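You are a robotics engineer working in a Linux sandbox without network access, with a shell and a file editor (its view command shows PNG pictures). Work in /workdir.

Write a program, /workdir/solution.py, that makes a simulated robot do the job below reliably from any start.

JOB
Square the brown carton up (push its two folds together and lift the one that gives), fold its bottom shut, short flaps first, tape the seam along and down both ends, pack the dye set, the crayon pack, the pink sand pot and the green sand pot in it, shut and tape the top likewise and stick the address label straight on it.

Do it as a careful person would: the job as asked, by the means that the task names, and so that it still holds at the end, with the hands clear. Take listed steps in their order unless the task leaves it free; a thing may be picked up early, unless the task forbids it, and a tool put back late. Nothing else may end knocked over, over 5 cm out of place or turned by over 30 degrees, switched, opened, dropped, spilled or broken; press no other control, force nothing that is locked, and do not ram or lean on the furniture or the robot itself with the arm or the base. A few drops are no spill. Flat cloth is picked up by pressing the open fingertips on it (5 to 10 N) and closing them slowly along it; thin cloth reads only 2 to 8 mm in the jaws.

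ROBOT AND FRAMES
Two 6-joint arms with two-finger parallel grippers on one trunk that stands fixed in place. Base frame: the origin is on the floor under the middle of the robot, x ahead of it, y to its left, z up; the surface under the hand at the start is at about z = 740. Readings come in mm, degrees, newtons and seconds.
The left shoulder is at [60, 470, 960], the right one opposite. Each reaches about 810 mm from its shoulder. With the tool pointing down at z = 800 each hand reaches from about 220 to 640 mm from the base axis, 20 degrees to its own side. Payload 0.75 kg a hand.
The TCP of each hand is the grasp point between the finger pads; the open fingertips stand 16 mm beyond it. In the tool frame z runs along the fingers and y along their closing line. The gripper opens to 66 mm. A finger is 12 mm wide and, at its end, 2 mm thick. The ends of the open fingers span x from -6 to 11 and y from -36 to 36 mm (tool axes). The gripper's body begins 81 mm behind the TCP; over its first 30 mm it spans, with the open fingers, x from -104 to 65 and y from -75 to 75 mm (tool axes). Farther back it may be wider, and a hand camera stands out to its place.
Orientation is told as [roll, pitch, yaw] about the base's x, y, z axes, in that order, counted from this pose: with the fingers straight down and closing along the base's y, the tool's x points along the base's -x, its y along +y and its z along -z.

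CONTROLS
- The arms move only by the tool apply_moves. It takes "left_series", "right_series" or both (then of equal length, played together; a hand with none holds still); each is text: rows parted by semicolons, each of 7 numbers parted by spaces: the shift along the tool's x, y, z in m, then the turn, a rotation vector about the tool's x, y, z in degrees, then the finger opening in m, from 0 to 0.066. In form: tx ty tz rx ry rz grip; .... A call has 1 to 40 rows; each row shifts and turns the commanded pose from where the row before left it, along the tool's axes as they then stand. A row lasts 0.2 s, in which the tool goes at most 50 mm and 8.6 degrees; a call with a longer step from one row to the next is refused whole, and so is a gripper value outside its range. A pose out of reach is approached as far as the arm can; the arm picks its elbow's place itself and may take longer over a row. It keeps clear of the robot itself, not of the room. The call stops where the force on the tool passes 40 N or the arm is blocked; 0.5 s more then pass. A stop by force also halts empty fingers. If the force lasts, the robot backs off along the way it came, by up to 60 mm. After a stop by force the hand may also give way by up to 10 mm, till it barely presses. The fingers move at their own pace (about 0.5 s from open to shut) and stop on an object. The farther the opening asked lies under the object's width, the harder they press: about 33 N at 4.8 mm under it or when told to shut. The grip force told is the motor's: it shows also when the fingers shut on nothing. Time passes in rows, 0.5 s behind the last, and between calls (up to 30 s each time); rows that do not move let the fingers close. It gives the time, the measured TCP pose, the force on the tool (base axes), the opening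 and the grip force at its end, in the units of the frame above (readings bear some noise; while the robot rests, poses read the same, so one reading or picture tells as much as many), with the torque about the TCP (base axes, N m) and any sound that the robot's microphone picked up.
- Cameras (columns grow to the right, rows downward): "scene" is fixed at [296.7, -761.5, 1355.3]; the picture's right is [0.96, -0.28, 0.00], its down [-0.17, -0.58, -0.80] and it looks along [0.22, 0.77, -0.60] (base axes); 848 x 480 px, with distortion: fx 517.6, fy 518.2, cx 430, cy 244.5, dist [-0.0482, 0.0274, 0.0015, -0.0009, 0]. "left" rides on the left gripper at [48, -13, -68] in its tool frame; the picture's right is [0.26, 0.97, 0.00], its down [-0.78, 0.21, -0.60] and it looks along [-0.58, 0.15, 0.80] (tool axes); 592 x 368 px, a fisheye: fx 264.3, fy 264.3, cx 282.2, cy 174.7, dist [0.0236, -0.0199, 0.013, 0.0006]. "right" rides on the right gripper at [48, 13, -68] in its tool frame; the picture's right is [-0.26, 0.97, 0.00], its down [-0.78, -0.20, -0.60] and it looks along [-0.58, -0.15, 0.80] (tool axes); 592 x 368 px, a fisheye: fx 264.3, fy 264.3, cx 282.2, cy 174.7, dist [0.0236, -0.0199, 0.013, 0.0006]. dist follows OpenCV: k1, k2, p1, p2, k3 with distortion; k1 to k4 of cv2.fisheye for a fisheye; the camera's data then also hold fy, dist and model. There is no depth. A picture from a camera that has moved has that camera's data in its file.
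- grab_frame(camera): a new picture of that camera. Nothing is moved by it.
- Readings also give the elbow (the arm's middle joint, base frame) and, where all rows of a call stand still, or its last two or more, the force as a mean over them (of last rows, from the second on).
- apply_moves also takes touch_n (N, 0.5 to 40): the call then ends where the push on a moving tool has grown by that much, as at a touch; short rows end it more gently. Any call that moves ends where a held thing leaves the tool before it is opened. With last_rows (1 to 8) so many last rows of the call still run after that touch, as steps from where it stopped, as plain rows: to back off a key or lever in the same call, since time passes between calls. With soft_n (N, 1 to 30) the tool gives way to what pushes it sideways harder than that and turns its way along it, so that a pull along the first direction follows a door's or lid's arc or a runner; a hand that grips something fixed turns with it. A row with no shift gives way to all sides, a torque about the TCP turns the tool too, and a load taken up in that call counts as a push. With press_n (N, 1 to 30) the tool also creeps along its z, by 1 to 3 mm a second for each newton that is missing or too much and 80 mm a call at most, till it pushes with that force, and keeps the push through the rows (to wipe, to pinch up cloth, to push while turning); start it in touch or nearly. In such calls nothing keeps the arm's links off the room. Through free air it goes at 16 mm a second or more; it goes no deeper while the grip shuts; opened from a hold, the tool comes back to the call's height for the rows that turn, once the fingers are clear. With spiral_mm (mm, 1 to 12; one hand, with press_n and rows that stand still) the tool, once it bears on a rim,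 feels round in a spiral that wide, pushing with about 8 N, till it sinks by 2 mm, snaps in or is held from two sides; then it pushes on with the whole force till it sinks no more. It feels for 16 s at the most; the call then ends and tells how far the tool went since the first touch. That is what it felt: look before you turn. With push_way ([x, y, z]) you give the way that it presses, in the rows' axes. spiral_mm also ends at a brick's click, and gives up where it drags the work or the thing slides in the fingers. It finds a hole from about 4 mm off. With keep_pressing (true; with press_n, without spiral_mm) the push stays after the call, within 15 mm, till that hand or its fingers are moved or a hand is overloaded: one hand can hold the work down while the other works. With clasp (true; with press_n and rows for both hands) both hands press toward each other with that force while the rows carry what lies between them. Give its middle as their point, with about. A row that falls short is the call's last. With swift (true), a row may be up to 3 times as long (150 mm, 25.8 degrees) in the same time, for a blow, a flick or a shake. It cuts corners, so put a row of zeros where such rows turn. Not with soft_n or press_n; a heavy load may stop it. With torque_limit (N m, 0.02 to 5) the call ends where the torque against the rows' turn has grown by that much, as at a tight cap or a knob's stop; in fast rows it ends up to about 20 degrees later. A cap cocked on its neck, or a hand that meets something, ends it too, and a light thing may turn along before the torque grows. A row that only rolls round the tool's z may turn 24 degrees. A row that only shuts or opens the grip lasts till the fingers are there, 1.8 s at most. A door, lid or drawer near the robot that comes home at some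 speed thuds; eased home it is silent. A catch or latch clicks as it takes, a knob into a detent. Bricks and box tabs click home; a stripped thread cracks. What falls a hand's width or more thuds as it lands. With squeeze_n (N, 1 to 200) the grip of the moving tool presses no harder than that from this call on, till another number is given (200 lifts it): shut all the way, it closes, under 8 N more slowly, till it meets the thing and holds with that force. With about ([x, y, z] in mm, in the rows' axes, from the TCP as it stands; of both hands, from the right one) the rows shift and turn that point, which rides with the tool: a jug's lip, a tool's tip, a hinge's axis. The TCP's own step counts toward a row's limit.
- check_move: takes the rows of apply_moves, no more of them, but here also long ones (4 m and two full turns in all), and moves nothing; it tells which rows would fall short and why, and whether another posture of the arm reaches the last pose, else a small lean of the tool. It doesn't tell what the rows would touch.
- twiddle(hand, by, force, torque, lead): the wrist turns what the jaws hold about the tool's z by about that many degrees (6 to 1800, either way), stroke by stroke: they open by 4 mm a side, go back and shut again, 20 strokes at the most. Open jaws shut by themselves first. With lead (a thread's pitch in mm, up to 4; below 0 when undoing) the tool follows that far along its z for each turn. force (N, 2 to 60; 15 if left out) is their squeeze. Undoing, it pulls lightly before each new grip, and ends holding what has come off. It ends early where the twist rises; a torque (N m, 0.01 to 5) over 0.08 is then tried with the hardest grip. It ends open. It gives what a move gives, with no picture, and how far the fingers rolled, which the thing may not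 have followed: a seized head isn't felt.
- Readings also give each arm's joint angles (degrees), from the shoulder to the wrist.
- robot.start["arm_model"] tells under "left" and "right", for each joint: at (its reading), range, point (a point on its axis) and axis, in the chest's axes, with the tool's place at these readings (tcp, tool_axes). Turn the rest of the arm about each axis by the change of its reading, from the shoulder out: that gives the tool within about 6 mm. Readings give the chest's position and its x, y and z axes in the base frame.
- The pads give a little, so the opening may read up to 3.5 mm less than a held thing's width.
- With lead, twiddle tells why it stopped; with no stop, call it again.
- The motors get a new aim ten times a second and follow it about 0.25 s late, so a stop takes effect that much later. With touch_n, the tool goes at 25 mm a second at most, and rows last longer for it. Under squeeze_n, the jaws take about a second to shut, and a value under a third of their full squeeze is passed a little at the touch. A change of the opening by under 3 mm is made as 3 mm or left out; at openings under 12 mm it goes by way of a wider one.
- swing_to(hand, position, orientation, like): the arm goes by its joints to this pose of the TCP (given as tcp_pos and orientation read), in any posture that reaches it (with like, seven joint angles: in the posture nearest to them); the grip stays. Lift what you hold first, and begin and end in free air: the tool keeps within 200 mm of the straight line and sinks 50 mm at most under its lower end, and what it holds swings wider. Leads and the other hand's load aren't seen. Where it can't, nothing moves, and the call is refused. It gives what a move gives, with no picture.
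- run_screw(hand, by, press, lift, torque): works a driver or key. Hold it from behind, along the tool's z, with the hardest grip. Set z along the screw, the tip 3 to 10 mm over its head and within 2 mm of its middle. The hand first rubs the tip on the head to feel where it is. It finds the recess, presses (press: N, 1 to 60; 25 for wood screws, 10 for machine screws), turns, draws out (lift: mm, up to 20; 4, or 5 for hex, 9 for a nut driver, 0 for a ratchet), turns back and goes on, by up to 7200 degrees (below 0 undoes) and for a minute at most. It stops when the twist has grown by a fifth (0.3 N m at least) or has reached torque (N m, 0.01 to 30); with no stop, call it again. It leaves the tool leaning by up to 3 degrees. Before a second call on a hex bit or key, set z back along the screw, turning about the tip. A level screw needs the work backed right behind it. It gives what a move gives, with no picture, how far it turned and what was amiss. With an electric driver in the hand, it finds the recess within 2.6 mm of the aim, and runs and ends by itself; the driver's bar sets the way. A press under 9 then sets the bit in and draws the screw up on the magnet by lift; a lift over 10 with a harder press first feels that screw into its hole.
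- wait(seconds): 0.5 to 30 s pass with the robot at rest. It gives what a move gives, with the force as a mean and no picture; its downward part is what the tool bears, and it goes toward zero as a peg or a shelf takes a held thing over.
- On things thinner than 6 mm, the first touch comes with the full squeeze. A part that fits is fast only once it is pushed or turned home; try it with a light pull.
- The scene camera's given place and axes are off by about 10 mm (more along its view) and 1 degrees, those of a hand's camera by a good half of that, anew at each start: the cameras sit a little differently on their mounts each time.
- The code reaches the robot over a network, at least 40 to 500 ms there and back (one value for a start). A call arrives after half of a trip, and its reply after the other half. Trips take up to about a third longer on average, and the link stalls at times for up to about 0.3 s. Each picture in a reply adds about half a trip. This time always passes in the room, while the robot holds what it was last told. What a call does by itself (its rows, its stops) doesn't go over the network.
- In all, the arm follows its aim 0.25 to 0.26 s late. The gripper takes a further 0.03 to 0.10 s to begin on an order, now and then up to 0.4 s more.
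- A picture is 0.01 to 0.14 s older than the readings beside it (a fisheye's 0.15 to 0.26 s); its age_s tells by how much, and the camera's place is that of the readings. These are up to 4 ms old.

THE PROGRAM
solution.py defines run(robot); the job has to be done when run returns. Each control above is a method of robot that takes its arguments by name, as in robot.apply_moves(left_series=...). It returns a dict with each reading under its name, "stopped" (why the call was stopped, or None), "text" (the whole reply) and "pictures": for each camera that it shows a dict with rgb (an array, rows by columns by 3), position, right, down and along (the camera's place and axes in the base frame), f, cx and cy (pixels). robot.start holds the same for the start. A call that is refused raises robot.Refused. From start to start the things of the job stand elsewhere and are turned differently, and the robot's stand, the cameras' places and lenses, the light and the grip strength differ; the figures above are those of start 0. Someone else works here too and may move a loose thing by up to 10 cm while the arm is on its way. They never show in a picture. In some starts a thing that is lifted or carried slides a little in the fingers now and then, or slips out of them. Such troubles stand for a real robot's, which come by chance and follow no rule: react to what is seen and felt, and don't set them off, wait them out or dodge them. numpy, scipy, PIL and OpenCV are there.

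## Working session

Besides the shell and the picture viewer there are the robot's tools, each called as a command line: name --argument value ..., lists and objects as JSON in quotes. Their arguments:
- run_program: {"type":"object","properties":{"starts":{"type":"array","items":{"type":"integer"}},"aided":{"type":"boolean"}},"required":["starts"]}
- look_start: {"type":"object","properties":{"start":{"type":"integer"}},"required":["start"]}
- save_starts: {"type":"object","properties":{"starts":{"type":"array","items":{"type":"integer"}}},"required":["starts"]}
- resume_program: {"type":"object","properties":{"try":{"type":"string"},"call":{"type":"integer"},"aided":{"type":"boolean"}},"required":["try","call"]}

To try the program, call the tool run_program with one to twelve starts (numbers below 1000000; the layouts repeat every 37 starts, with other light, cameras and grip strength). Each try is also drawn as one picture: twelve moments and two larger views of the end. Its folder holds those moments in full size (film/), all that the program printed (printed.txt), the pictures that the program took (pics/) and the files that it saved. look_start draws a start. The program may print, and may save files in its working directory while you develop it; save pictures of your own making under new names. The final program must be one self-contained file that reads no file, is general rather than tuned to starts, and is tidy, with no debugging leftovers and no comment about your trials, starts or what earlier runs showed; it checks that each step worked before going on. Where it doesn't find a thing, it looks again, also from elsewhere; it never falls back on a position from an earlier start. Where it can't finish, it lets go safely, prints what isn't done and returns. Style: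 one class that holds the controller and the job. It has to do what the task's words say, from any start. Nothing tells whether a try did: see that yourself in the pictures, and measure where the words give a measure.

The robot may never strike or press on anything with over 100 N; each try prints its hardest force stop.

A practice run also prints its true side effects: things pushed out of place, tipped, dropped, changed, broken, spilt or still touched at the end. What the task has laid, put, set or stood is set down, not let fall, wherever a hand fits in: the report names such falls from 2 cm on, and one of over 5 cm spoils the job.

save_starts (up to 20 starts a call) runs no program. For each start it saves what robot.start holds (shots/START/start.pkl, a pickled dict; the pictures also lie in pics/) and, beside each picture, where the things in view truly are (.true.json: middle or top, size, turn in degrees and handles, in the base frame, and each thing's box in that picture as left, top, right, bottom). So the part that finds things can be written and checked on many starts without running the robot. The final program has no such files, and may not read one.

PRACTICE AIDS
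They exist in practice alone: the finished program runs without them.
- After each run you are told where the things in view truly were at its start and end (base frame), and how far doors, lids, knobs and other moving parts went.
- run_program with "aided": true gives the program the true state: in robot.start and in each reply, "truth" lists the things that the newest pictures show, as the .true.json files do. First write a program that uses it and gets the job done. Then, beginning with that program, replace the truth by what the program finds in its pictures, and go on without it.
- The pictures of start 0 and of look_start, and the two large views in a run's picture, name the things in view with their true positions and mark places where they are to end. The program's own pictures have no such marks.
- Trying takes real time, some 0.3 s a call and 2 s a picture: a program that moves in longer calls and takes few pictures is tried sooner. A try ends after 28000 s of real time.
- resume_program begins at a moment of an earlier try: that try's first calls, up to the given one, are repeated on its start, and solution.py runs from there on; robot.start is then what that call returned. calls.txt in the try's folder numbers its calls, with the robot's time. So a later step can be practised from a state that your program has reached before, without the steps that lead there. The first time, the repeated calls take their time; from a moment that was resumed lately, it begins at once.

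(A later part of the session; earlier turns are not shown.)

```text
truly, at the start (base frame, mm): brown carton middle [469.0, -209.0, 742.0], turned -107.0 degrees; dye set middle [305.0, -39.0, 756.0], turned -3.0 degrees; brown carton inside top [428.0, -196.0, 818.0], turned -107.0 degrees; crayon pack middle [480.0, 2.0, 751.0], turned 117.0 degrees; sand pot middle [614.0, -64.0, 759.0], turned -97.0 degrees; sand pot middle [466.0, 193.0, 759.0], turned -150.0 degrees; address label middle [597.0, 113.0, 815.0], turned -103.0 degrees; brown carton back wall middle [425.0, -352.0, 751.0], turned to 178.0 degrees (shut 90.0, open 0.0); brown carton back bottom flap middle [342.0, -326.0, 751.0], turned to 0.0 degrees (shut 90.0, open 0.0); brown carton front bottom flap middle [386.0, -183.0, 742.0], turned to 0.0 degrees (shut 90.0, open 0.0); brown carton left wall middle [479.0, -175.0, 748.0], turned to 2.0 degrees (shut 90.0, open 0.0); brown carton left bottom flap middle [400.0, -151.0, 748.0], turned to 0.0 degrees (shut 90.0, open 0.0); brown carton right wall middle [414.0, -386.0, 744.0], turned to 2.0 degrees (shut 90.0, open 0.0); brown carton right bottom flap middle [336.0, -361.0, 744.0], turned to -0.0 degrees (shut 90.0, open 0.0); brown carton back top flap middle [507.0, -377.0, 751.0], turned to 0.0 degrees (shut 90.0, open 0.0); brown carton front top flap middle [551.0, -234.0, 742.0], turned to 0.0 degrees (shut 90.0, open 0.0)
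truly, at the end (base frame, mm): brown carton middle [458.0, 3.0, 790.0], turned -83.0 degrees; address label middle [347.0, -14.0, 840.0], turned -174.0 degrees; brown carton right wall middle [396.0, -120.0, 790.0], turned to 87.4 degrees (shut 90.0, open 0.0); brown carton right top flap middle [390.0, -83.0, 832.0], turned to 93.5 degrees (shut 90.0, open 0.0); brown carton left wall middle [368.0, 102.0, 790.0], turned to 87.4 degrees (shut 90.0, open 0.0); brown carton left top flap middle [375.0, 64.0, 834.0], turned to 90.5 degrees (shut 90.0, open 0.0); red tape gun middle [440.0, -594.0, 769.0], turned 9.0 degrees; brown carton back top flap middle [344.0, -17.0, 838.0], turned to 90.4 degrees (shut 90.0, open 0.0); brown carton right bottom flap middle [390.0, -83.0, 745.0], turned to 89.7 degrees (shut 90.0, open 0.0); brown carton front top flap middle [420.0, -1.0, 838.0], turned to 90.3 degrees (shut 90.0, open 0.0); brown carton back wall middle [307.0, -22.0, 790.0], turned to 92.6 degrees (shut 90.0, open 0.0); label feeder middle [622.0, 107.0, 777.0], turned -103.0 degrees; leaflet middle [771.0, -338.0, 873.0], turned -93.0 degrees; brown carton back bottom flap middle [344.0, -17.0, 742.0], turned to 90.0 degrees (shut 90.0, open 0.0)
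truly, parts that move: brown carton back wall turns from 90 (shut) to 0 (open) degrees: 178 at the start, 75.8 to 178 on the way, 92.6 at the end; brown carton back bottom flap turns from 90 (shut) to 0 (open) degrees: 0 at the start, -12.9 to 90.5 on the way, 90 at the end; brown carton front bottom flap turns from 90 (shut) to 0 (open) degrees: 0 at the start, -1.5 to 90.4 on the way, 90 at the end; brown carton left wall turns from 90 (shut) to 0 (open) degrees: 2 at the start, 2 to 104.1 on the way, 87.4 at the end; brown carton left bottom flap turns from 90 (shut) to 0 (open) degrees: 0 at the start, 0 to 153.1 on the way, 89.7 at the end; brown carton right wall turns from 90 (shut) to 0 (open) degrees: 2 at the start, 2 to 104.2 on the way, 87.4 at the end; brown carton right bottom flap turns from 90 (shut) to 0 (open) degrees: -0 at the start, -0 to 154.6 on the way, 89.7 at the end; brown carton back top flap turns from 90 (shut) to 0 (open) degrees: 0 at the start, -1.6 to 90.4 on the way, 90.4 at the end
That didn't work: stopped in row 13 (left hand): the force on the tool passed its limit at 40 N (the readings are from after the stop); the commanded pose is now the measured one
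The carton is packed, taped and labelled.

start 316: the program ran to its end; ended at 1388 s after 605 calls; force stops 0; side effects: none; picture: runs/098_start316/film.png
truly, at the start (base frame, mm): brown carton middle [483.0, -102.0, 742.0], turned -96.0 degrees; dye set middle [302.0, 93.0, 756.0], turned -81.0 degrees; brown carton inside top [441.0, -98.0, 818.0], turned -96.0 degrees; crayon pack middle [464.0, 285.0, 751.0], turned -110.0 degrees; sand pot middle [290.0, 293.0, 759.0], turned -57.0 degrees; sand pot middle [435.0, 81.0, 759.0], turned -111.0 degrees; address label middle [621.0, 102.0, 815.0], turned -56.0 degrees; brown carton left bottom flap middle [405.0, -59.0, 748.0], turned to 0.0 degrees (shut 90.0, open 0.0); brown carton front bottom flap middle [397.0, -94.0, 742.0], turned to 0.0 degrees (shut 90.0, open 0.0); brown carton back bottom flap middle [383.0, -243.0, 751.0], turned to 0.0 degrees (shut 90.0, open 0.0); brown carton left wall middle [487.0, -67.0, 748.0], turned to 2.0 degrees (shut 90.0, open 0.0); label feeder middle [642.0, 117.0, 777.0], turned -56.0 degrees; brown carton right bottom flap middle [384.0, -279.0, 744.0], turned to -0.0 degrees (shut 90.0, open 0.0); brown carton back wall middle [469.0, -252.0, 751.0], turned to 178.0 degrees (shut 90.0, open 0.0); brown carton left top flap middle [569.0, -75.0, 748.0], turned to 0.0 degrees (shut 90.0, open 0.0); brown carton right wall middle [466.0, -287.0, 744.0], turned to 2.0 degrees (shut 90.0, open 0.0)
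truly, at the end (base frame, mm): brown carton middle [463.0, 1.0, 790.0], turned -83.0 degrees; address label middle [359.0, -16.0, 840.0], turned -172.0 degrees; brown carton right wall middle [402.0, -123.0, 790.0], turned to 87.4 degrees (shut 90.0, open 0.0); brown carton right top flap middle [396.0, -85.0, 832.0], turned to 93.7 degrees (shut 90.0, open 0.0); brown carton left wall middle [373.0, 99.0, 790.0], turned to 87.4 degrees (shut 90.0, open 0.0); brown carton left top flap middle [380.0, 61.0, 834.0], turned to 90.3 degrees (shut 90.0, open 0.0); red tape gun middle [443.0, -545.0, 769.0], turned 9.0 degrees; brown carton back top flap middle [350.0, -20.0, 838.0], turned to 90.4 degrees (shut 90.0, open 0.0); brown carton right bottom flap middle [396.0, -85.0, 745.0], turned to 89.7 degrees (shut 90.0, open 0.0); brown carton front top flap middle [426.0, -4.0, 838.0], turned to 90.3 degrees (shut 90.0, open 0.0); brown carton back wall middle [312.0, -25.0, 790.0], turned to 92.6 degrees (shut 90.0, open 0.0); label feeder middle [642.0, 117.0, 777.0], turned -56.0 degrees; leaflet middle [756.0, -299.0, 873.0], turned -92.0 degrees
truly, parts that move: brown carton left bottom flap turns from 90 (shut) to 0 (open) degrees: 0 at the start, 0 to 157 on the way, 89.7 at the end; brown carton front bottom flap turns from 90 (shut) to 0 (open) degrees: 0 at the start, -1.5 to 90.5 on the way, 90 at the end; brown carton back bottom flap turns from 90 (shut) to 0 (open) degrees: 0 at the start, -10.5 to 90.5 on the way, 90 at the end; brown carton left wall turns from 90 (shut) to 0 (open) degrees: 2 at the start, 2 to 103.4 on the way, 87.4 at the end; brown carton right bottom flap turns from 90 (shut) to 0 (open) degrees: -0 at the start, -0 to 155.1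 on the way, 89.7 at the end; brown carton back wall turns from 90 (shut) to 0 (open) degrees: 178 at the start, 76.6 to 178 on the way, 92.6 at the end; brown carton left top flap turns from 90 (shut) to 0 (open) degrees: 0 at the start, -1.9 to 147.4 on the way, 90.3 at the end; brown carton right wall turns from 90 (shut) to 0 (open) degrees: 2 at the start, 2 to 103.4 on the way, 87.4 at the end
That didn't work: the dye set isn't in the fingers
That didn't work: the crayon pack sits badly in the fingers
The carton is packed, taped and labelled.

start 318: the program ran to its end; ended at 1180 s after 544 calls; force stops 0; side effects: none; picture: runs/098_start318/film.png
truly, at the start (base frame, mm): brown carton middle [402.0, -158.0, 742.0], turned -67.0 degrees; dye set middle [323.0, 119.0, 756.0], turned -121.0 degrees; brown carton inside top [363.0, -174.0, 818.0], turned -67.0 degrees; crayon pack middle [425.0, 114.0, 751.0], turned -78.0 degrees; sand pot middle [376.0, 331.0, 759.0], turned 76.0 degrees; sand pot middle [446.0, 217.0, 759.0], turned -1.0 degrees; address label middle [561.0, 207.0, 815.0], turned -104.0 degrees; label feeder middle [586.0, 201.0, 777.0], turned -104.0 degrees; brown carton left bottom flap middle [312.0, -158.0, 748.0], turned to 0.0 degrees (shut 90.0, open 0.0); brown carton left wall middle [388.0, -126.0, 748.0], turned to 2.0 degrees (shut 90.0, open 0.0); brown carton front bottom flap middle [322.0, -192.0, 742.0], turned to 0.0 degrees (shut 90.0, open 0.0); brown carton left top flap middle [464.0, -93.0, 748.0], turned to 0.0 degrees (shut 90.0, open 0.0); brown carton front top flap middle [481.0, -124.0, 742.0], turned to 0.0 degrees (shut 90.0, open 0.0); brown carton back bottom flap middle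 [381.0, -330.0, 751.0], turned to 0.0 degrees (shut 90.0, open 0.0); brown carton back wall middle [461.0, -296.0, 751.0], turned to 178.0 degrees (shut 90.0, open 0.0); brown carton right bottom flap middle [399.0, -360.0, 744.0], turned to -0.0 degrees (shut 90.0, open 0.0)
truly, at the end (base frame, mm): brown carton middle [445.0, 16.0, 790.0], turned -78.0 degrees; address label middle [342.0, -13.0, 840.0], turned -168.0 degrees; brown carton right wall middle [395.0, -113.0, 790.0], turned to 87.4 degrees (shut 90.0, open 0.0); brown carton right top flap middle [385.0, -76.0, 832.0], turned to 93.9 degrees (shut 90.0, open 0.0); brown carton left top flap middle [356.0, 69.0, 834.0], turned to 90.8 degrees (shut 90.0, open 0.0); brown carton left wall middle [347.0, 106.0, 790.0], turned to 87.4 degrees (shut 90.0, open 0.0); red tape gun middle [444.0, -545.0, 769.0], turned 11.0 degrees; label feeder middle [586.0, 201.0, 777.0], turned -104.0 degrees; brown carton back top flap middle [334.0, -15.0, 838.0], turned to 90.4 degrees (shut 90.0, open 0.0); brown carton right bottom flap middle [385.0, -76.0, 745.0], turned to 89.7 degrees (shut 90.0, open 0.0); brown carton front top flap middle [408.0, 8.0, 838.0], turned to 90.3 degrees (shut 90.0, open 0.0); brown carton back wall middle [296.0, -23.0, 790.0], turned to 92.6 degrees (shut 90.0, open 0.0); leaflet middle [809.0, -316.0, 873.0], turned -106.0 degrees
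truly, parts that move: brown carton left bottom flap turns from 90 (shut) to 0 (open) degrees: 0 at the start, 0 to 157.3 on the way, 89.7 at the end; brown carton left wall turns from 90 (shut) to 0 (open) degrees: 2 at the start, 2 to 103.9 on the way, 87.4 at the end; brown carton front bottom flap turns from 90 (shut) to 0 (open) degrees: 0 at the start, -1.5 to 90.5 on the way, 90 at the end; brown carton left top flap turns from 90 (shut) to 0 (open) degrees: 0 at the start, -1.3 to 147.4 on the way, 90.8 at the end; brown carton front top flap turns from 90 (shut) to 0 (open) degrees: 0 at the start, -0.4 to 90.4 on the way, 90.3 at the end; brown carton back bottom flap turns from 90 (shut) to 0 (open) degrees: 0 at the start, -12.2 to 90.5 on the way, 90 at the end; brown carton back wall turns from 90 (shut) to 0 (open) degrees: 178 at the start, 76.1 to 178 on the way, 92.6 at the end; brown carton right bottom flap turns from 90 (shut) to 0 (open) degrees: -0 at the start, -0.1 to 155.1 on the way, 89.7 at the end
The carton is packed, taped and labelled.

start 319: the program ran to its end; ended at 871 s after 427 calls; force stops 0; side effects: none; picture: runs/098_start319/film.png
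truly, at the start (base frame, mm): brown carton middle [410.0, -125.0, 742.0], turned -90.0 degrees; dye set middle [263.0, 164.0, 756.0], turned -83.0 degrees; brown carton inside top [368.0, -125.0, 818.0], turned -90.0 degrees; crayon pack middle [460.0, 22.0, 751.0], turned 1.0 degrees; sand pot middle [429.0, 146.0, 759.0], turned 115.0 degrees; sand pot middle [383.0, 276.0, 759.0], turned 55.0 degrees; address label middle [555.0, 140.0, 815.0], turned -90.0 degrees; brown carton left wall middle [410.0, -90.0, 748.0], turned to 2.0 degrees (shut 90.0, open 0.0); brown carton front bottom flap middle [324.0, -125.0, 742.0], turned to 0.0 degrees (shut 90.0, open 0.0); brown carton back wall middle [410.0, -275.0, 751.0], turned to 178.0 degrees (shut 90.0, open 0.0); brown carton left bottom flap middle [328.0, -90.0, 748.0], turned to 0.0 degrees (shut 90.0, open 0.0); brown carton back bottom flap middle [324.0, -275.0, 751.0], turned to 0.0 degrees (shut 90.0, open 0.0); brown carton front top flap middle [496.0, -125.0, 742.0], turned to 0.0 degrees (shut 90.0, open 0.0); brown carton right wall middle [410.0, -310.0, 744.0], turned to 2.0 degrees (shut 90.0, open 0.0); brown carton left top flap middle [492.0, -90.0, 748.0], turned to 0.0 degrees (shut 90.0, open 0.0); brown carton right bottom flap middle [328.0, -310.0, 744.0], turned to -0.0 degrees (shut 90.0, open 0.0)
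truly, at the end (base frame, mm): brown carton middle [285.0, 2.0, 790.0], turned 97.0 degrees; dye set middle [370.0, 36.0, 762.0], turned -173.0 degrees; crayon pack middle [563.0, 265.0, 766.0], turned -54.0 degrees; sand pot middle [374.0, 382.0, 759.0], turned 128.0 degrees; sand pot middle [452.0, 403.0, 759.0], turned 155.0 degrees; address label middle [555.0, 140.0, 815.0], turned -90.0 degrees; brown carton right top flap middle [348.0, 124.0, 872.0], turned to 1.2 degrees (shut 90.0, open 0.0); brown carton left top flap middle [374.0, -98.0, 872.0], turned to -1.3 degrees (shut 90.0, open 0.0); brown carton right wall middle [348.0, 125.0, 790.0], turned to 87.4 degrees (shut 90.0, open 0.0); brown carton left wall middle [374.0, -97.0, 790.0], turned to 87.4 degrees (shut 90.0, open 0.0); red tape gun middle [444.0, -551.0, 769.0], turned 8.0 degrees; brown carton back top flap middle [437.0, 26.0, 876.0], turned to -0.3 degrees (shut 90.0, open 0.0); label feeder middle [581.0, 140.0, 777.0], turned -90.0 degrees; brown carton right bottom flap middle [354.0, 88.0, 746.0], turned to 90.0 degrees (shut 90.0, open 0.0); brown carton front top flap middle [285.0, 2.0, 876.0], turned to 0.6 degrees (shut 90.0, open 0.0); brown carton back wall middle [437.0, 26.0, 790.0], turned to 92.6 degrees (shut 90.0, open 0.0)
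truly, parts that move: brown carton left wall turns from 90 (shut) to 0 (open) degrees: 2 at the start, 2 to 102.2 on the way, 87.4 at the end; brown carton front bottom flap turns from 90 (shut) to 0 (open) degrees: 0 at the start, -1.4 to 90.4 on the way, 90.3 at the end; brown carton back wall turns from 90 (shut) to 0 (open) degrees: 178 at the start, 77.8 to 178 on the way, 92.6 at the end; brown carton left bottom flap turns from 90 (shut) to 0 (open) degrees: 0 at the start, 0 to 149.8 on the way, 90.2 at the end; brown carton back bottom flap turns from 90 (shut) to 0 (open) degrees: 0 at the start, -13.2 to 90.4 on the way, 90.3 at the end; brown carton front top flap turns from 90 (shut) to 0 (open) degrees: 0 at the start, -0.1 to 2.1 on the way, 0.6 at the end; brown carton right wall turns from 90 (shut) to 0 (open) degrees: 2 at the start, 2 to 102.2 on the way, 87.4 at the end; brown carton left top flap turns from 90 (shut) to 0 (open) degrees: 0 at the start, -1.4 to 0 on the way, -1.3 at the end
That didn't work: stopped in row 4 (left hand): the held thing left the tool; the commanded pose is now the measured one
That didn't work: the crayon pack sits badly in the fingers
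That didn't work: stopped in row 9 (left hand): the held thing left the tool; the commanded pose is now the measured one
That didn't work: the crayon pack sits badly in the fingers
That didn't work: the crayon pack isn't in the carton
Not done: packing, folding the top, taping the top, putting the tape gun back, sticking the label on

start 321: the program ran to its end; ended at 1229 s after 578 calls; force stops 0; side effects: none; picture: runs/098_start321/film.png
truly, at the start (base frame, mm): brown carton middle [417.0, -223.0, 742.0], turned -56.0 degrees; dye set middle [313.0, -38.0, 756.0], turned 165.0 degrees; brown carton inside top [383.0, -247.0, 818.0], turned -56.0 degrees; crayon pack middle [297.0, 256.0, 751.0], turned 85.0 degrees; sand pot middle [430.0, 26.0, 759.0], turned 8.0 degrees; sand pot middle [351.0, 145.0, 759.0], turned 88.0 degrees; address label middle [541.0, 58.0, 815.0], turned -101.0 degrees; brown carton left wall middle [398.0, -194.0, 748.0], turned to 2.0 degrees (shut 90.0, open 0.0); brown carton back wall middle [502.0, -347.0, 751.0], turned to 178.0 degrees (shut 90.0, open 0.0); brown carton front top flap middle [489.0, -174.0, 742.0], turned to 0.0 degrees (shut 90.0, open 0.0); brown carton left top flap middle [466.0, -148.0, 748.0], turned to 0.0 degrees (shut 90.0, open 0.0); brown carton back top flap middle [573.0, -298.0, 751.0], turned to 0.0 degrees (shut 90.0, open 0.0); brown carton front bottom flap middle [346.0, -271.0, 742.0], turned to 0.0 degrees (shut 90.0, open 0.0); brown carton left bottom flap middle [329.0, -240.0, 748.0], turned to 0.0 degrees (shut 90.0, open 0.0); brown carton back bottom flap middle [430.0, -395.0, 751.0], turned to 0.0 degrees (shut 90.0, open 0.0); brown carton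 right wall middle [521.0, -376.0, 744.0], turned to 2.0 degrees (shut 90.0, open 0.0)
truly, at the end (base frame, mm): brown carton middle [409.0, -32.0, 790.0], turned -80.0 degrees; address label middle [298.0, -49.0, 840.0], turned -169.0 degrees; brown carton right top flap middle [346.0, -122.0, 832.0], turned to 93.6 degrees (shut 90.0, open 0.0); brown carton right wall middle [354.0, -159.0, 790.0], turned to 87.5 degrees (shut 90.0, open 0.0); brown carton back top flap middle [297.0, -59.0, 838.0], turned to 90.4 degrees (shut 90.0, open 0.0); brown carton front top flap middle [372.0, -39.0, 838.0], turned to 90.4 degrees (shut 90.0, open 0.0); brown carton left wall middle [314.0, 61.0, 790.0], turned to 87.5 degrees (shut 90.0, open 0.0); brown carton left top flap middle [322.0, 24.0, 831.0], turned to 94.9 degrees (shut 90.0, open 0.0); brown carton back wall middle [259.0, -66.0, 790.0], turned to 92.5 degrees (shut 90.0, open 0.0); red tape gun middle [396.0, -643.0, 769.0], turned 8.0 degrees; label feeder middle [567.0, 53.0, 777.0], turned -101.0 degrees
truly, parts that move: brown carton left wall turns from 90 (shut) to 0 (open) degrees: 2 at the start, 2 to 101.5 on the way, 87.5 at the end; brown carton back wall turns from 90 (shut) to 0 (open) degrees: 178 at the start, 78.5 to 178 on the way, 92.5 at the end; brown carton front top flap turns from 90 (shut) to 0 (open) degrees: 0 at the start, -0.4 to 90.5 on the way, 90.4 at the end; brown carton left top flap turns from 90 (shut) to 0 (open) degrees: 0 at the start, -1.8 to 157.3 on the way, 94.9 at the end; brown carton back top flap turns from 90 (shut) to 0 (open) degrees: 0 at the start, -3.2 to 90.4 on the way, 90.4 at the end; brown carton front bottom flap turns from 90 (shut) to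 0 (open) degrees: 0 at the start, -0.9 to 90.5 on the way, 90 at the end; brown carton left bottom flap turns from 90 (shut) to 0 (open) degrees: 0 at the start, 0 to 157.4 on the way, 89.7 at the end; brown carton back bottom flap turns from 90 (shut) to 0 (open) degrees: 0 at the start, -9.6 to 90.4 on the way, 90 at the end
The carton is packed, taped and labelled.

start 323: the program ran to its end; ended at 1398 s after 558 calls; force stops 0; side effects: none; picture: runs/098_start323/film.png
truly, at the start (base frame, mm): brown carton middle [436.0, -184.0, 742.0], turned -88.0 degrees; dye set middle [353.0, 74.0, 756.0], turned 29.0 degrees; brown carton inside top [394.0, -185.0, 818.0], turned -88.0 degrees; crayon pack middle [363.0, 199.0, 751.0], turned -49.0 degrees; sand pot middle [424.0, 305.0, 759.0], turned -76.0 degrees; sand pot middle [501.0, 123.0, 759.0], turned 64.0 degrees; address label middle [609.0, 137.0, 815.0], turned -113.0 degrees; brown carton left bottom flap middle [352.0, -151.0, 748.0], turned to 0.0 degrees (shut 90.0, open 0.0); brown carton front bottom flap middle [350.0, -186.0, 742.0], turned to 0.0 degrees (shut 90.0, open 0.0); brown carton left wall middle [435.0, -149.0, 748.0], turned to 2.0 degrees (shut 90.0, open 0.0); label feeder middle [633.0, 127.0, 777.0], turned -113.0 degrees; brown carton left top flap middle [517.0, -146.0, 748.0], turned to 0.0 degrees (shut 90.0, open 0.0); brown carton back bottom flap middle [354.0, -336.0, 751.0], turned to 0.0 degrees (shut 90.0, open 0.0); brown carton front top flap middle [522.0, -181.0, 742.0], turned to 0.0 degrees (shut 90.0, open 0.0); brown carton back wall middle [440.0, -334.0, 751.0], turned to 178.0 degrees (shut 90.0, open 0.0); brown carton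 right bottom flap middle [359.0, -371.0, 744.0], turned to -0.0 degrees (shut 90.0, open 0.0)
truly, at the end (base frame, mm): brown carton middle [455.0, 12.0, 790.0], turned -77.0 degrees; address label middle [347.0, -23.0, 840.0], turned -168.0 degrees; brown carton right top flap middle [396.0, -80.0, 832.0], turned to 93.6 degrees (shut 90.0, open 0.0); brown carton right wall middle [405.0, -117.0, 790.0], turned to 87.4 degrees (shut 90.0, open 0.0); brown carton left top flap middle [367.0, 65.0, 834.0], turned to 90.6 degrees (shut 90.0, open 0.0); brown carton left wall middle [357.0, 102.0, 790.0], turned to 87.4 degrees (shut 90.0, open 0.0); red tape gun middle [437.0, -544.0, 769.0], turned 11.0 degrees; brown carton back top flap middle [344.0, -19.0, 838.0], turned to 90.4 degrees (shut 90.0, open 0.0); brown carton right bottom flap middle [396.0, -80.0, 745.0], turned to 89.7 degrees (shut 90.0, open 0.0); brown carton front top flap middle [418.0, 4.0, 838.0], turned to 90.3 degrees (shut 90.0, open 0.0); brown carton back wall middle [307.0, -27.0, 790.0], turned to 92.6 degrees (shut 90.0, open 0.0); label feeder middle [633.0, 127.0, 777.0], turned -113.0 degrees
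truly, parts that move: brown carton left bottom flap turns from 90 (shut) to 0 (open) degrees: 0 at the start, 0 to 154.2 on the way, 89.7 at the end; brown carton front bottom flap turns from 90 (shut) to 0 (open) degrees: 0 at the start, -0.5 to 90.4 on the way, 90 at the end; brown carton left wall turns from 90 (shut) to 0 (open) degrees: 2 at the start, 2 to 103.4 on the way, 87.4 at the end; brown carton left top flap turns from 90 (shut) to 0 (open) degrees: 0 at the start, -1.4 to 147.4 on the way, 90.6 at the end; brown carton back bottom flap turns from 90 (shut) to 0 (open) degrees: 0 at the start, -11.4 to 90.5 on the way, 90 at the end; brown carton front top flap turns from 90 (shut) to 0 (open) degrees: 0 at the start, 0 to 90.3 on the way, 90.3 at the end; brown carton back wall turns from 90 (shut) to 0 (open) degrees: 178 at the start, 76.6 to 178 on the way, 92.6 at the end; brown carton right bottom flap turns from 90 (shut) to 0 (open) degrees: -0 at the start, -0 to 155.8 on the way, 89.7 at the end
The carton is packed, taped and labelled.

start 324: the program ran to its end; ended at 1542 s after 717 calls; force stops 0; side effects: none; picture: runs/098_start324/film.png
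truly, at the start (base frame, mm): brown carton middle [383.0, -138.0, 742.0], turned -85.0 degrees; dye set middle [329.0, 36.0, 756.0], turned -13.0 degrees; brown carton inside top [341.0, -141.0, 818.0], turned -85.0 degrees; crayon pack middle [456.0, 165.0, 751.0], turned -113.0 degrees; sand pot middle [303.0, 244.0, 759.0], turned 17.0 degrees; sand pot middle [496.0, 42.0, 759.0], turned -30.0 degrees; address label middle [596.0, 58.0, 815.0], turned -98.0 degrees; brown carton left bottom flap middle [298.0, -109.0, 748.0], turned to 0.0 degrees (shut 90.0, open 0.0); brown carton left wall middle [381.0, -103.0, 748.0], turned to 2.0 degrees (shut 90.0, open 0.0); brown carton front bottom flap middle [297.0, -145.0, 742.0], turned to 0.0 degrees (shut 90.0, open 0.0); brown carton left top flap middle [463.0, -96.0, 748.0], turned to 0.0 degrees (shut 90.0, open 0.0); brown carton back bottom flap middle [309.0, -294.0, 751.0], turned to 0.0 degrees (shut 90.0, open 0.0); brown carton front top flap middle [469.0, -131.0, 742.0], turned to 0.0 degrees (shut 90.0, open 0.0); brown carton back wall middle [396.0, -287.0, 751.0], turned to 178.0 degrees (shut 90.0, open 0.0); brown carton right bottom flap middle [316.0, -329.0, 744.0], turned to -0.0 degrees (shut 90.0, open 0.0); brown carton right wall middle [398.0, -322.0, 744.0], turned to 2.0 degrees (shut 90.0, open 0.0)
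truly, at the end (base frame, mm): brown carton middle [456.0, 5.0, 790.0], turned -81.0 degrees; address label middle [347.0, -18.0, 840.0], turned -169.0 degrees; brown carton right wall middle [398.0, -121.0, 790.0], turned to 87.5 degrees (shut 90.0, open 0.0); brown carton right top flap middle [391.0, -83.0, 832.0], turned to 93.8 degrees (shut 90.0, open 0.0); brown carton left wall middle [363.0, 100.0, 790.0], turned to 87.5 degrees (shut 90.0, open 0.0); brown carton left top flap middle [371.0, 63.0, 834.0], turned to 90.2 degrees (shut 90.0, open 0.0); red tape gun middle [439.0, -545.0, 769.0], turned 11.0 degrees; brown carton back top flap middle [343.0, -19.0, 838.0], turned to 90.3 degrees (shut 90.0, open 0.0); brown carton right bottom flap middle [391.0, -83.0, 745.0], turned to 89.7 degrees (shut 90.0, open 0.0); brown carton front top flap middle [418.0, -1.0, 838.0], turned to 90.3 degrees (shut 90.0, open 0.0); brown carton back wall middle [305.0, -25.0, 790.0], turned to 92.5 degrees (shut 90.0, open 0.0); label feeder middle [621.0, 55.0, 777.0], turned -98.0 degrees; leaflet middle [803.0, -305.0, 873.0], turned -91.0 degrees
truly, parts that move: brown carton left bottom flap turns from 90 (shut) to 0 (open) degrees: 0 at the start, 0 to 155.8 on the way, 89.7 at the end; brown carton left wall turns from 90 (shut) to 0 (open) degrees: 2 at the start, 2 to 104.1 on the way, 87.5 at the end; brown carton front bottom flap turns from 90 (shut) to 0 (open) degrees: 0 at the start, -1.5 to 90.4 on the way, 90 at the end; brown carton left top flap turns from 90 (shut) to 0 (open) degrees: 0 at the start, -1.7 to 147.4 on the way, 90.2 at the end; brown carton back bottom flap turns from 90 (shut) to 0 (open) degrees: 0 at the start, -10.3 to 90.4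 on the way, 90 at the end; brown carton front top flap turns from 90 (shut) to 0 (open) degrees: 0 at the start, 0 to 90.4 on the way, 90.3 at the end; brown carton back wall turns from 90 (shut) to 0 (open) degrees: 178 at the start, 75.9 to 178 on the way, 92.5 at the end; brown carton right bottom flap turns from 90 (shut) to 0 (open) degrees: -0 at the start, -0 to 154.9 on the way, 89.7 at the end
That didn't work: the pink sand pot isn't in the fingers
That didn't work: stopped in row 7 (right hand): the arm was blocked (hand on something outside); the commanded pose is now the measured one
That didn't work: the carton isn't where and as it should be
That didn't work: stopped in row 6 (right hand): the arm was blocked (hand on something outside); the commanded pose is now the measured one
That didn't work: the carton isn't where and as it should be
That didn't work: the tape gun has slid in the fingers
That didn't work: the tape gun has slid in the fingers
The carton is packed, taped and labelled.

start 326: the program ran to its end; ended at 172 s after 93 calls; force stops 0; side effects: none; picture: runs/098_start326/film.png
truly, at the start (base frame, mm): brown carton middle [467.0, -233.0, 742.0], turned -85.0 degrees; dye set middle [444.0, -40.0, 756.0], turned -82.0 degrees; brown carton inside top [425.0, -237.0, 818.0], turned -85.0 degrees; crayon pack middle [434.0, 71.0, 751.0], turned 177.0 degrees; sand pot middle [529.0, 16.0, 759.0], turned 175.0 degrees; sand pot middle [408.0, 233.0, 759.0], turned 178.0 degrees; address label middle [616.0, 40.0, 815.0], turned -91.0 degrees; brown carton left bottom flap middle [381.0, -206.0, 748.0], turned to 0.0 degrees (shut 90.0, open 0.0); brown carton front bottom flap middle [381.0, -241.0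, 742.0], turned to 0.0 degrees (shut 90.0, open 0.0); brown carton left wall middle [463.0, -198.0, 748.0], turned to 2.0 degrees (shut 90.0, open 0.0); brown carton left top flap middle [545.0, -190.0, 748.0], turned to 0.0 degrees (shut 90.0, open 0.0); brown carton back bottom flap middle [394.0, -390.0, 751.0], turned to 0.0 degrees (shut 90.0, open 0.0); brown carton front top flap middle [553.0, -225.0, 742.0], turned to 0.0 degrees (shut 90.0, open 0.0); brown carton back wall middle [480.0, -382.0, 751.0], turned to 178.0 degrees (shut 90.0, open 0.0); brown carton right bottom flap middle [402.0, -425.0, 744.0], turned to -0.0 degrees (shut 90.0, open 0.0); brown carton right wall middle [484.0, -417.0, 744.0], turned to 2.0 degrees (shut 90.0, open 0.0)
truly, at the end (base frame, mm): brown carton middle [467.0, -233.0, 742.0], turned -85.0 degrees; dye set middle [616.0, 286.0, 756.0], turned -18.0 degrees; brown carton inside top [425.0, -237.0, 818.0], turned -85.0 degrees; crayon pack middle [498.0, 267.0, 751.0], turned 115.0 degrees; sand pot middle [560.0, 20.0, 759.0], turned 178.0 degrees; sand pot middle [408.0, 233.0, 759.0], turned 178.0 degrees; address label middle [616.0, 40.0, 815.0], turned -91.0 degrees; brown carton back bottom flap middle [394.0, -390.0, 751.0], turned to 0.0 degrees (shut 90.0, open 0.0); brown carton back wall middle [480.0, -382.0, 751.0], turned to 178.0 degrees (shut 90.0, open 0.0); brown carton right bottom flap middle [402.0, -425.0, 744.0], turned to -0.0 degrees (shut 90.0, open 0.0); brown carton front bottom flap middle [381.0, -241.0, 742.0], turned to 0.0 degrees (shut 90.0, open 0.0); brown carton left bottom flap middle [381.0, -206.0, 748.0], turned to 0.0 degrees (shut 90.0, open 0.0); brown carton right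 wall middle [484.0, -417.0, 744.0], turned to 2.0 degrees (shut 90.0, open 0.0); brown carton left wall middle [463.0, -198.0, 748.0], turned to 2.0 degrees (shut 90.0, open 0.0); brown carton back top flap middle [566.0, -374.0, 751.0], turned to 0.0 degrees (shut 90.0, open 0.0); brown carton right top flap middle [566.0, -410.0, 744.0], turned to -0.0 degrees (shut 90.0, open 0.0)
truly, parts that move: brown carton left bottom flap turns from 90 (shut) to 0 (open) degrees: 0 at the start, 0 to 0 on the way, 0 at the end; brown carton front bottom flap turns from 90 (shut) to 0 (open) degrees: 0 at the start, 0 to 0 on the way, 0 at the end; brown carton left wall turns from 90 (shut) to 0 (open) degrees: 2 at the start, 2 to 2 on the way, 2 at the end; brown carton left top flap turns from 90 (shut) to 0 (open) degrees: 0 at the start, 0 to 0 on the way, 0 at the end; brown carton back bottom flap turns from 90 (shut) to 0 (open) degrees: 0 at the start, 0 to 0 on the way, 0 at the end; brown carton front top flap turns from 90 (shut) to 0 (open) degrees: 0 at the start, 0 to 0 on the way, 0 at the end; brown carton back wall turns from 90 (shut) to 0 (open) degrees: 178 at the start, 178 to 178 on the way, 178 at the end; brown carton right bottom flap turns from 90 (shut) to 0 (open) degrees: -0 at the start, -0 to -0 on the way, -0 at the end
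That didn't work: stopped in row 7 (right hand): the held thing left the tool; the commanded pose is now the measured one
That didn't work: no hand gets at the pink sand pot
That didn't work: the pink sand pot is out of reach
That didn't work: there is no room to work
Not done: making room, squaring the carton up, folding the bottom, taping the bottom, packing, folding the top, taping the top, putting the tape gun back, sticking the label on

start 298: the program ran to its end; ended at 1382 s after 636 calls; force stops 0; side effects: none; picture: runs/098_start298/film.png
truly, at the start (base frame, mm): dye set middle [570.0, -16.0, 756.0], turned 3.0 degrees; brown carton inside top [415.0, -183.0, 818.0], turned -110.0 degrees; crayon pack middle [441.0, 72.0, 751.0], turned 169.0 degrees; sand pot middle [358.0, 229.0, 759.0], turned -61.0 degrees; sand pot middle [319.0, 110.0, 759.0], turned -34.0 degrees; address label middle [555.0, 90.0, 815.0], turned -90.0 degrees; brown carton left wall middle [467.0, -164.0, 748.0], turned to 2.0 degrees (shut 90.0, open 0.0); brown carton front bottom flap middle [374.0, -168.0, 742.0], turned to 0.0 degrees (shut 90.0, open 0.0); brown carton left bottom flap middle [389.0, -136.0, 748.0], turned to 0.0 degrees (shut 90.0, open 0.0); brown carton back wall middle [405.0, -338.0, 751.0], turned to 178.0 degrees (shut 90.0, open 0.0); brown carton back bottom flap middle [324.0, -309.0, 751.0], turned to 0.0 degrees (shut 90.0, open 0.0); brown carton front top flap middle [536.0, -226.0, 742.0], turned to 0.0 degrees (shut 90.0, open 0.0); brown carton left top flap middle [545.0, -191.0, 748.0], turned to 0.0 degrees (shut 90.0, open 0.0); brown carton right wall middle [393.0, -371.0, 744.0], turned to 2.0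 degrees (shut 90.0, open 0.0); brown carton back top flap middle [486.0, -367.0, 751.0], turned to 0.0 degrees (shut 90.0, open 0.0); brown carton right bottom flap middle [315.0, -344.0, 744.0], turned to -0.0 degrees (shut 90.0, open 0.0)
truly, at the end (base frame, mm): brown carton middle [429.0, 3.0, 790.0], turned -78.0 degrees; address label middle [321.0, -18.0, 840.0], turned -168.0 degrees; brown carton right wall middle [378.0, -126.0, 790.0], turned to 87.5 degrees (shut 90.0, open 0.0); brown carton right top flap middle [368.0, -89.0, 832.0], turned to 93.5 degrees (shut 90.0, open 0.0); brown carton left wall middle [331.0, 93.0, 790.0], turned to 87.5 degrees (shut 90.0, open 0.0); brown carton left top flap middle [340.0, 56.0, 834.0], turned to 90.4 degrees (shut 90.0, open 0.0); brown carton back top flap middle [317.0, -27.0, 838.0], turned to 90.4 degrees (shut 90.0, open 0.0); brown carton right bottom flap middle [368.0, -89.0, 745.0], turned to 89.7 degrees (shut 90.0, open 0.0); red tape gun middle [445.0, -597.0, 769.0], turned 8.0 degrees; brown carton front top flap middle [391.0, -5.0, 838.0], turned to 90.3 degrees (shut 90.0, open 0.0); label feeder middle [581.0, 90.0, 777.0], turned -90.0 degrees; brown carton back wall middle [280.0, -35.0, 790.0], turned to 92.5 degrees (shut 90.0, open 0.0)
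truly, parts that move: brown carton left wall turns from 90 (shut) to 0 (open) degrees: 2 at the start, 2 to 103.5 on the way, 87.5 at the end; brown carton front bottom flap turns from 90 (shut) to 0 (open) degrees: 0 at the start, -0.8 to 90.4 on the way, 90 at the end; brown carton left bottom flap turns from 90 (shut) to 0 (open) degrees: 0 at the start, 0 to 154.5 on the way, 89.7 at the end; brown carton back wall turns from 90 (shut) to 0 (open) degrees: 178 at the start, 76.5 to 178 on the way, 92.5 at the end; brown carton back bottom flap turns from 90 (shut) to 0 (open) degrees: 0 at the start, -18.1 to 90.4 on the way, 90 at the end; brown carton front top flap turns from 90 (shut) to 0 (open) degrees: 0 at the start, -0.4 to 90.4 on the way, 90.3 at the end; brown carton left top flap turns from 90 (shut) to 0 (open) degrees: 0 at the start, -1 to 147.5 on the way, 90.4 at the end; brown carton right wall turns from 90 (shut) to 0 (open) degrees: 2 at the start, 2 to 103.5 on the way, 87.5 at the end
That didn't work: stopped in row 6 (right hand): the held thing left the tool; the commanded pose is now the measured one
The carton is packed, taped and labelled.
```

```bash
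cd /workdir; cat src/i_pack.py
```

```text
    # ------------------------------------------------------------------ the goods

    def clasp(self, off, z, tilt, roll, push=0):
        """The waypoints of both hands, with their open fingers at the carton's end walls."""
        return [goal(self.middle - (LONG + off) * way + z * Z,
                     turn(tilt * np.cross(Z, way)) @ turn((roll - 15) * self.a) @ frame(way, Z), 66, push * way) for way in (self.a, -self.a)]

    def lift_carton(self):
        both = self.clasp
        self.find_carton("bottom")
        self.fly(*both(45, 900, 35, 0), over=960)
        self.move(*both(15, CLASPED, 12, 0), step=15)
        self.settle(*HANDS, tolerance=2.5)
        self.move(*zip(both(2, CLASPED, 12, 0, 2), both(2, CLASPED, 12, 0, 9)), step=5, hold=1)
        self.move(*both(2, CLASPED + 30, 8, 0, 9), step=10, spin=3)
        self.set_carton(self.middle, SEAM)
        self.move(*both(2, 925, 0, 0, 9), step=10, spin=3)
        self.check(max(map(self.lack, HANDS)) < 20, "the carton isn't between the hands")

    def turn_over(self, middle):
        """Rolls the clasped carton over in the air and sets it on its taped bottom at middle."""
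        def set_down():
            self.move(*zip(both(2, 925, 0, 180, 9), both(2, end + 50, 4, 180, 9), both(2, end + 12, 10, 180, 9)), step=12, spin=3)
            self.move(*zip(both(2, end - 1, 12, 180, 9), both(2, end - 1, 12, 180, 3), both(18, end + 3, 15, 180)), step=5)

        both, end = self.clasp, RIM["bottom"] + TABLE - CLASPED
        self.move(*zip(*[both(2, 925, 0, roll, 9) for roll in range(30, 181, 30)]), spin=5)
        self.set_carton(middle, SEAM)
        self.attempt(set_down)
        self.move(*zip(both(25, end + 50, 24, 180), both(60, 930, 40, 180)))

    def others(self, *names):
        return [thing for name, thing in self.things.items() if name not in names]

    def outline(self, u, height, margin):
        """The block that the carton takes up, shifted along its seam."""
        return block(self.spot(u, 0, TABLE), self.yaw, (2 * (LONG + margin), 2 * (WIDE + margin), height - TABLE))

    def grip_on(self, name, thing, grip, lift=0):
        """A waypoint with the open fingers round a thing's upper sides.

        The grip tells which way the hand leans from the thing's own, by how much, how far ahead of its middle, and how much aside.
        """
        angle, tilt, shift, roll = grip
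        way, height = heading(thing["yaw"] + angle), max(thing["dims"][2] - (19 if "pot" in name else 17), 8.5)
        return goal(thing["p"] + shift * way + (height + lift) * Z, turn(roll * way) @ lean(way, tilt), 66)

    def best_grip(self, name, thing, obstacles, *choices):
        """The ease, the hand and the grip of the best way to take a thing, among the given tilts, shifts and rolls."""
        return max((self.ease(hand, obstacles, self.grip_on(name, thing, grip), self.grip_on(name, thing, grip, 65))
                    - (abs(grip[1] - 20) + 2 * abs(grip[2]) * (len(choices[1]) > 1) + 8 * abs(grip[3])) / 20 - 3 * (hand == "right"), hand, grip)
                   for hand, grip in product(HANDS, product(range(0, 360, 20 if "pot" in name else 180), *choices)))

    def packing_grip(self, name, thing):
        gone = list(STOWED)[:list(STOWED).index(name) + 1]
        return self.best_grip(name, thing, self.others(*gone) + [self.open_carton], STOWED[name][4:5], STOWED[name][5:], (0,))

    def parking_grip(self, name, thing):
        more = [(0,), (0,)] if "pot" in name else [(-36, -20, 0, 20, 36), (-14, 0, 14)]
        return self.best_grip(name, thing, self.others(name), (8, 18, 28, 40), *more)

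    def holds(self, hand):
        return self.opening(hand) > 15 and self.state[hand]["grip"] == 0

    def check_grip(self, hand, name, thing):
        """Looks whether a lifted thing sits in the fingers where it is meant to."""
        colour, _, lies = LOOKS[name]
        self.check(self.holds(hand), f"the {name} isn't in the fingers")
        way = np.cross(self.state[hand]["R"][:, 1], Z)
        (shift,), share, _ = self.fit([self.look(hand)], colour, lambda shift: [
            thing["p"] + shift * way + part @ turn(thing["yaw"] * Z).T for part in lies[FLAT]], (0,), (3,), 1)
        self.check(abs(shift) < 12 and share > -.2, f"the {name} sits badly in the fingers")

    def bring(self, hand, end, over):
        """Carries what a hand holds to a waypoint at which it stands."""
        self.check(self.holds(hand), "the thing isn't in the fingers")
        self.fly(**{hand: self.raised(hand, goal(end["p"], end["R"]), over)}, over=over, step=25)
        self.go(hand, goal(end["p"] + 30 * Z), step=20)
        self.check(self.holds(hand), "the thing isn't in the fingers")
        self.set_down(hand, end["p"])

    def transfer(self, name, hand, grip, end):
        """Takes a thing up and lets go of it at the waypoint end. Tells whether it got there; if not, finds it anew."""
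        def pose(thing, lift=65, back=0):
            lying = {**thing, "yaw": yaw + ("pot" not in name) * wrap(thing["yaw"] - yaw, 180)}
            return self.grip_on(name, lying, grip - vec(0, 0, back, 0), lift)

        def carry():
            self.go(hand, pose(found), pose(found, 40), pose(found, 0), step=10)
            self.check(self.lack(hand) < 10, f"the fingers don't get round the {name}")
            self.ease_off(hand)
            self.go(hand, goal(grip=0), hold=1)
            self.go(hand, goal(pose(found, 60)["p"]), step=12, hold=2)
            self.check_grip(hand, name, {**found, "p": found["p"] + 60 * Z})
            self.bring(hand, end, over)

        yaw, over = self.things[name]["yaw"], 943 if "carton" in self.things else 865
        behind = next((back for back in (55, 30) if "pot" not in name
                       and self.ease(hand, self.others(name), pose(self.things[name], 65, back)) > -3), 0)
        found = self.hover(hand, name, lambda thing: pose(thing, 65, behind), 950)
        if not found:
            return False
        there = self.attempt(carry)
        if not there and self.holds(hand):
            self.attempt(lambda: self.bring(hand, pose(found, 0), over))
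        elif "carton" in self.things:
            there = gap(vec(self.want(hand) * (1, 1, 0) + TABLE * Z), [self.things["carton"]]) < -20 or there
        self.go(hand, goal(grip=62), hold=1)
        self.go(hand, self.raised(hand, self.state[hand], over), step=20)
        if not there:
            self.search(hand, name)
        return there

    def park(self, name, zones):
        """Moves a thing to a free place outside the zones, from which it can be packed. The right hand only passes it on to the left."""
        def handy(place):
            ease, taker, _ = (self.packing_grip if hand == "left" else self.parking_grip)(name, place)
            return ease - 8 * (taker == "right" == hand)

        ease, hand, grip = self.parking_grip(name, self.things[name])
        self.check(ease > -20, f"no hand gets at the {name}")
        others, found, best = self.others(name), [], (-np.inf, 0, None)
        for x, y, swing in product(np.arange(max(self.edges[0] + 45, 255), 690, 20), np.arange(self.edges[1] - 42, -20, -20), (0, -40, 40)):
            place = block(vec(x, y, TABLE), bearing(vec(x, y, 0) - MIRROR[hand] * SHOULDER) + swing - grip[0], GOODS[name])
            points = corners(place, 3)
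            room = min(gap(points, others) - 18, gap(points, zones if hand == "left" else zones[:1]) - 8,
                       self.edges[1] - points[:, 1].max(), points[:, 0].min() - self.edges[0])
            far = size((place["p"] - MIRROR["left"] * SHOULDER)[:2]) - (330 if "pot" in name else 460)
            if room > 0:
                found.append((min(room, 14) - abs(far) / 20 - abs(swing) / 20, len(found), place))
        for _, i, place in sorted(found)[::-1]:
            ease = self.ease(hand, others, self.grip_on(name, place, grip), self.grip_on(name, place, grip, 65))
            best = max(best, (min(max(ease, 1), handy(place)) if ease > -4 else ease, i, place))
            if best[0] > 8:
                break
        self.check(best[0] > 0, f"there is no room for the {name}")
        if self.transfer(name, hand, grip, self.grip_on(name, best[2], grip)):
            self.things[name] = best[2]

    def tug(self, name):
        """Slides a thing that no hand gets round into the open, under the shut fingertips."""
        def on(shift, end, angle, t, lift):
            p = thing["p"] + end * heading(thing["yaw"]) + t * shift + (thing["dims"][2] - 3 + lift) * Z
            return goal(p, lean(heading(angle), 20), 0)

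        thing, others, found = self.things[name], self.others(name), []
        for shift in (70 * heading(angle) for angle in range(0, 360, 30)):
            way = np.vstack([corners(thing, 4) + t * shift for t in (.3, .6, 1)])
            ease, *hold = max((self.ease(hand, others, *[on(shift, end, angle, *at) for at in ((0, 60), (0, 0), (1, 0))]) - abs(end) / 20, hand, end, angle)
                              for hand, end, angle in product(HANDS, (0,) if "pot" in name else (-36, 0, 36), range(0, 360, 20)))
            room = min(gap(way, others), self.edges[1] - way[:, 1].max(), way[:, 0].min() - self.edges[0], 15)
            found.append((min(ease, 2 * room) + self.parking_grip(name, {**thing, "p": thing["p"] + shift})[0] / 5, len(found), shift, *hold))
        worth, _, shift, hand, *hold = max(found)
        self.check(worth > -25, f"the {name} is out of reach")
        self.slide([hand], lambda _, t, lift: on(shift, *hold, t, lift))
        self.search(hand, name)

    def clear(self, names, zones):
        """Parks the first of some things that allows it; if none does, slides one to where it may."""
        self.check(any(self.attempt(lambda: self.park(name, zones)) for name in names)
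                   or any(self.attempt(lambda: self.tug(name)) for name in names), "there is no room to work")

    def stowed(self, name):
        """The waypoint at which a thing is let go in the carton, clear of the short flaps' sweep."""
        u, v, base, way, tilt, shift = STOWED[name]
        place = block(self.spot(u, v, TABLE + base), self.yaw, GOODS[name])
        return {**self.grip_on(name, place, (90 * way, tilt, shift, 0)), "R": turn(-u / 4 * self.f) @ lean(way * self.f, tilt)}

    def find_open(self):
        self.find_carton("open")
        self.things["carton"] = self.open_carton = self.outline(0, RIM["open"], 5)

    def pack(self, name):
        """Puts a thing in its place in the carton, by way of a handier place if it needs one."""
        for _ in range(8):
            ease, hand, grip = self.packing_grip(name, self.things[name])
            if ease < -3:
                self.clear([name], [self.open_carton])
            elif self.transfer(name, hand, grip, self.stowed(name)):
                del self.things[name]
                return
            else:
                self.find_open()
        raise RuntimeError(f"the {name} isn't in the carton")

    def shove(self, hand, distance):
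        """Pushes the packed carton along its seam, away from a hand, with its open fingers."""
        way = self.away(hand)
        p = self.spot(0, 0, 800) - (LONG + 5) * way
        self.fly(**{hand: goal(p - 25 * way + 125 * Z, lean(way, 28), 66)}, over=930)
        self.go(hand, goal(p - 20 * way), step=20)
        self.go(hand, goal(p), goal(p + distance * way, push=2 * way), step=8)
        self.go(hand, goal(p + (distance - 25) * way, push=O), goal(p + (distance - 30) * way + 130 * Z), step=20)
        self.set_carton(self.middle + distance * way, self.yaw)

    # ------------------------------------------------------------------ the label

    def edgewise(self, p, way, dip, side, slew, grip):
        """A waypoint with one finger over the other, on a plane that dips toward way, and slewed in that plane."""
        return goal(p, frame(cos(dip) * way - sin(dip) * Z, side * np.cross(Z, way)) @ turn(slew * Y), grip)

    def peel(self, label, dip, *hold):
        """The waypoints by which a finger scoops up the label's overhanging end till the other meets it, and peels it off."""
        way = heading(label["yaw"] + 90)
        crease = label["p"] + 75 * Z - 19 * way
        ahead, up = cos(dip) * way - sin(dip) * Z, sin(dip) * way + cos(dip) * Z
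        scoop = [(crease - 38 * (cos(t * dip) * way - sin(t * dip) * Z) + 21 * ahead + 17 * (1 - t) * up, 34 * (1 - t)) for t in np.linspace(0, 1, 4)]
        first, last = scoop[0][0] - 3 * Z, scoop[-1][0]
        path = [(first - 25 * way + 70 * Z, 34), (first - 25 * way, 34), (first, 34), *scoop[1:],
                (last - 20 * way + 20 * Z, 0), (last - 40 * way + 110 * Z, 0)]
        return [self.edgewise(p, way, dip, *hold, grip) for p, grip in path]

    def on_label(self, hand, back, up, hold=None, grip=0):
        """A waypoint over the label's place, back from the end that the hand lays first: its own, or that of the other hand."""
        way = self.away(hand)
        p = self.spot(0, -33, RIM["top"] + up) + (57 - back) * way
        return self.edgewise(p, way, 55, *hold, grip) if hold else goal(p, lean(-way, 42), 44)

    def label_ease(self, distance, hand, dip, *hold):
        """How well a hand peels the label off, once it has pushed the carton away by a distance, and lays it."""
        path = self.peel(self.things["label"], dip, *hold)
        carton = self.outline(distance * self.away(hand) @ self.a, RIM["top"] + 3, 8)
        return min(self.ease(hand, self.others("label") + [carton], *path[:3], path[-1]) + dip / 10,
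                   self.ease(hand, self.others(), *[self.on_label(hand, *at, hold) for at in ((38, 110), (84, 15), (170, 80))]) + 2,
                   self.ease(OTHER[hand], [], *[self.on_label(hand, *at) for at in ((19, 0), (104, 60))]) + 6,
                   8 * gap(corners(carton, 9), self.others()) + 64) - abs(hold[1]) / 8 - distance / 40 - 3 * (distance > 0)

    def take_label(self):
        """Peels the label off its feeder, with the carton pushed out of the way meanwhile if need be. Gives the hand and how it holds."""
        distance, hand, dip, *hold = how = max(product((0, 50, 100, 150), HANDS, (55, 48, 40, 32), (1, -1), range(-45, 46, 15)),
                                               key=lambda how: self.label_ease(*how))
        self.check(self.label_ease(*how) > -30, "no hand gets at the label")
        waiting = self.on_label(hand, 200, 150, hold)
        if distance:
            self.shove(hand, distance)
        self.check(any(self.hover(hand, "label", lambda label: self.peel(label, dip, *hold)[0], 960) for _ in range(2)),
                   "the label isn't on its feeder")
        path = self.peel(self.things["label"], dip, *hold)
        self.go(hand, path[1], step=15)
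        self.settle(hand)
        self.go(hand, path[2], step=5)
        self.go(hand, *path[3:6], step=3, hold=3)
        self.go(hand, *path[6:], step=8)
        if distance:
            self.fly(**{hand: waiting}, over=waiting["p"][2])
            self.shove(OTHER[hand], distance)
            self.find_carton("top", hands=[OTHER[hand]])
        return hand, hold

    def stick_label(self):
        """Lays the label along the front top flap, far end first; the other hand holds it down and presses it on."""
        def lay(back, up, grip=0):
            return self.on_label(hand, back, up, hold, grip)

        def press(back):
            self.go(other, goal(self.want(other) + 12 * Z, push=O), self.on_label(hand, back, 12), step=12)
            self.go(other, {**self.on_label(hand, back, 1), "push": -4 * Z}, goal(push=-9 * Z), step=4, hold=1)

        hand, hold = self.take_label()
        other = OTHER[hand]
        self.fly(**{hand: lay(38, 110), other: self.on_label(hand, -90, 80)}, over=RIM["top"] + 125)
        self.settle(hand)
        self.go(hand, lay(38, 80), lay(58, 52), lay(76, 30), lay(84, 15), step=6)
        self.go(other, self.on_label(hand, 10, 15), step=15)
        self.settle(other)
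        press(19)
        press(50)
        self.go(hand, lay(86, 15, 12), hold=2)
        self.go(hand, lay(102, 9, 12), lay(135, 12, 12), lay(170, 80, 12), step=5)
        for back in (70, 86, 104):
            press(back)
        self.go(other, goal(self.want(other) + 60 * Z, push=O), step=15)

    def label(self):
        """Sticks the label on and looks whether it sits straight; tries anew if it has stayed on its feeder."""
        def shape(u, v, yaw):
            return [self.spot(u, v, RIM["top"]) + box(-57, 57, -38, 38, 0, 1) @ turn((self.yaw + yaw) * Z).T]

        for _ in range(3):
            self.find_carton("top")
            if not self.attempt(self.stick_label):
                self.let_go()
            views = self.look_at(self.spot(0, 0, RIM["top"] - 40))
            (_, _, yaw), share, _ = self.fit(views, "white", shape, (0, -33, 0), (2, 2, 1))
            if share > .2:
                return self.check(abs(yaw) < 12, "the label isn't straight")
            self.check(self.locate(views, "label", 25), "the label is neither on the carton nor on its feeder")
        raise RuntimeError("the label doesn't come off its feeder")
```

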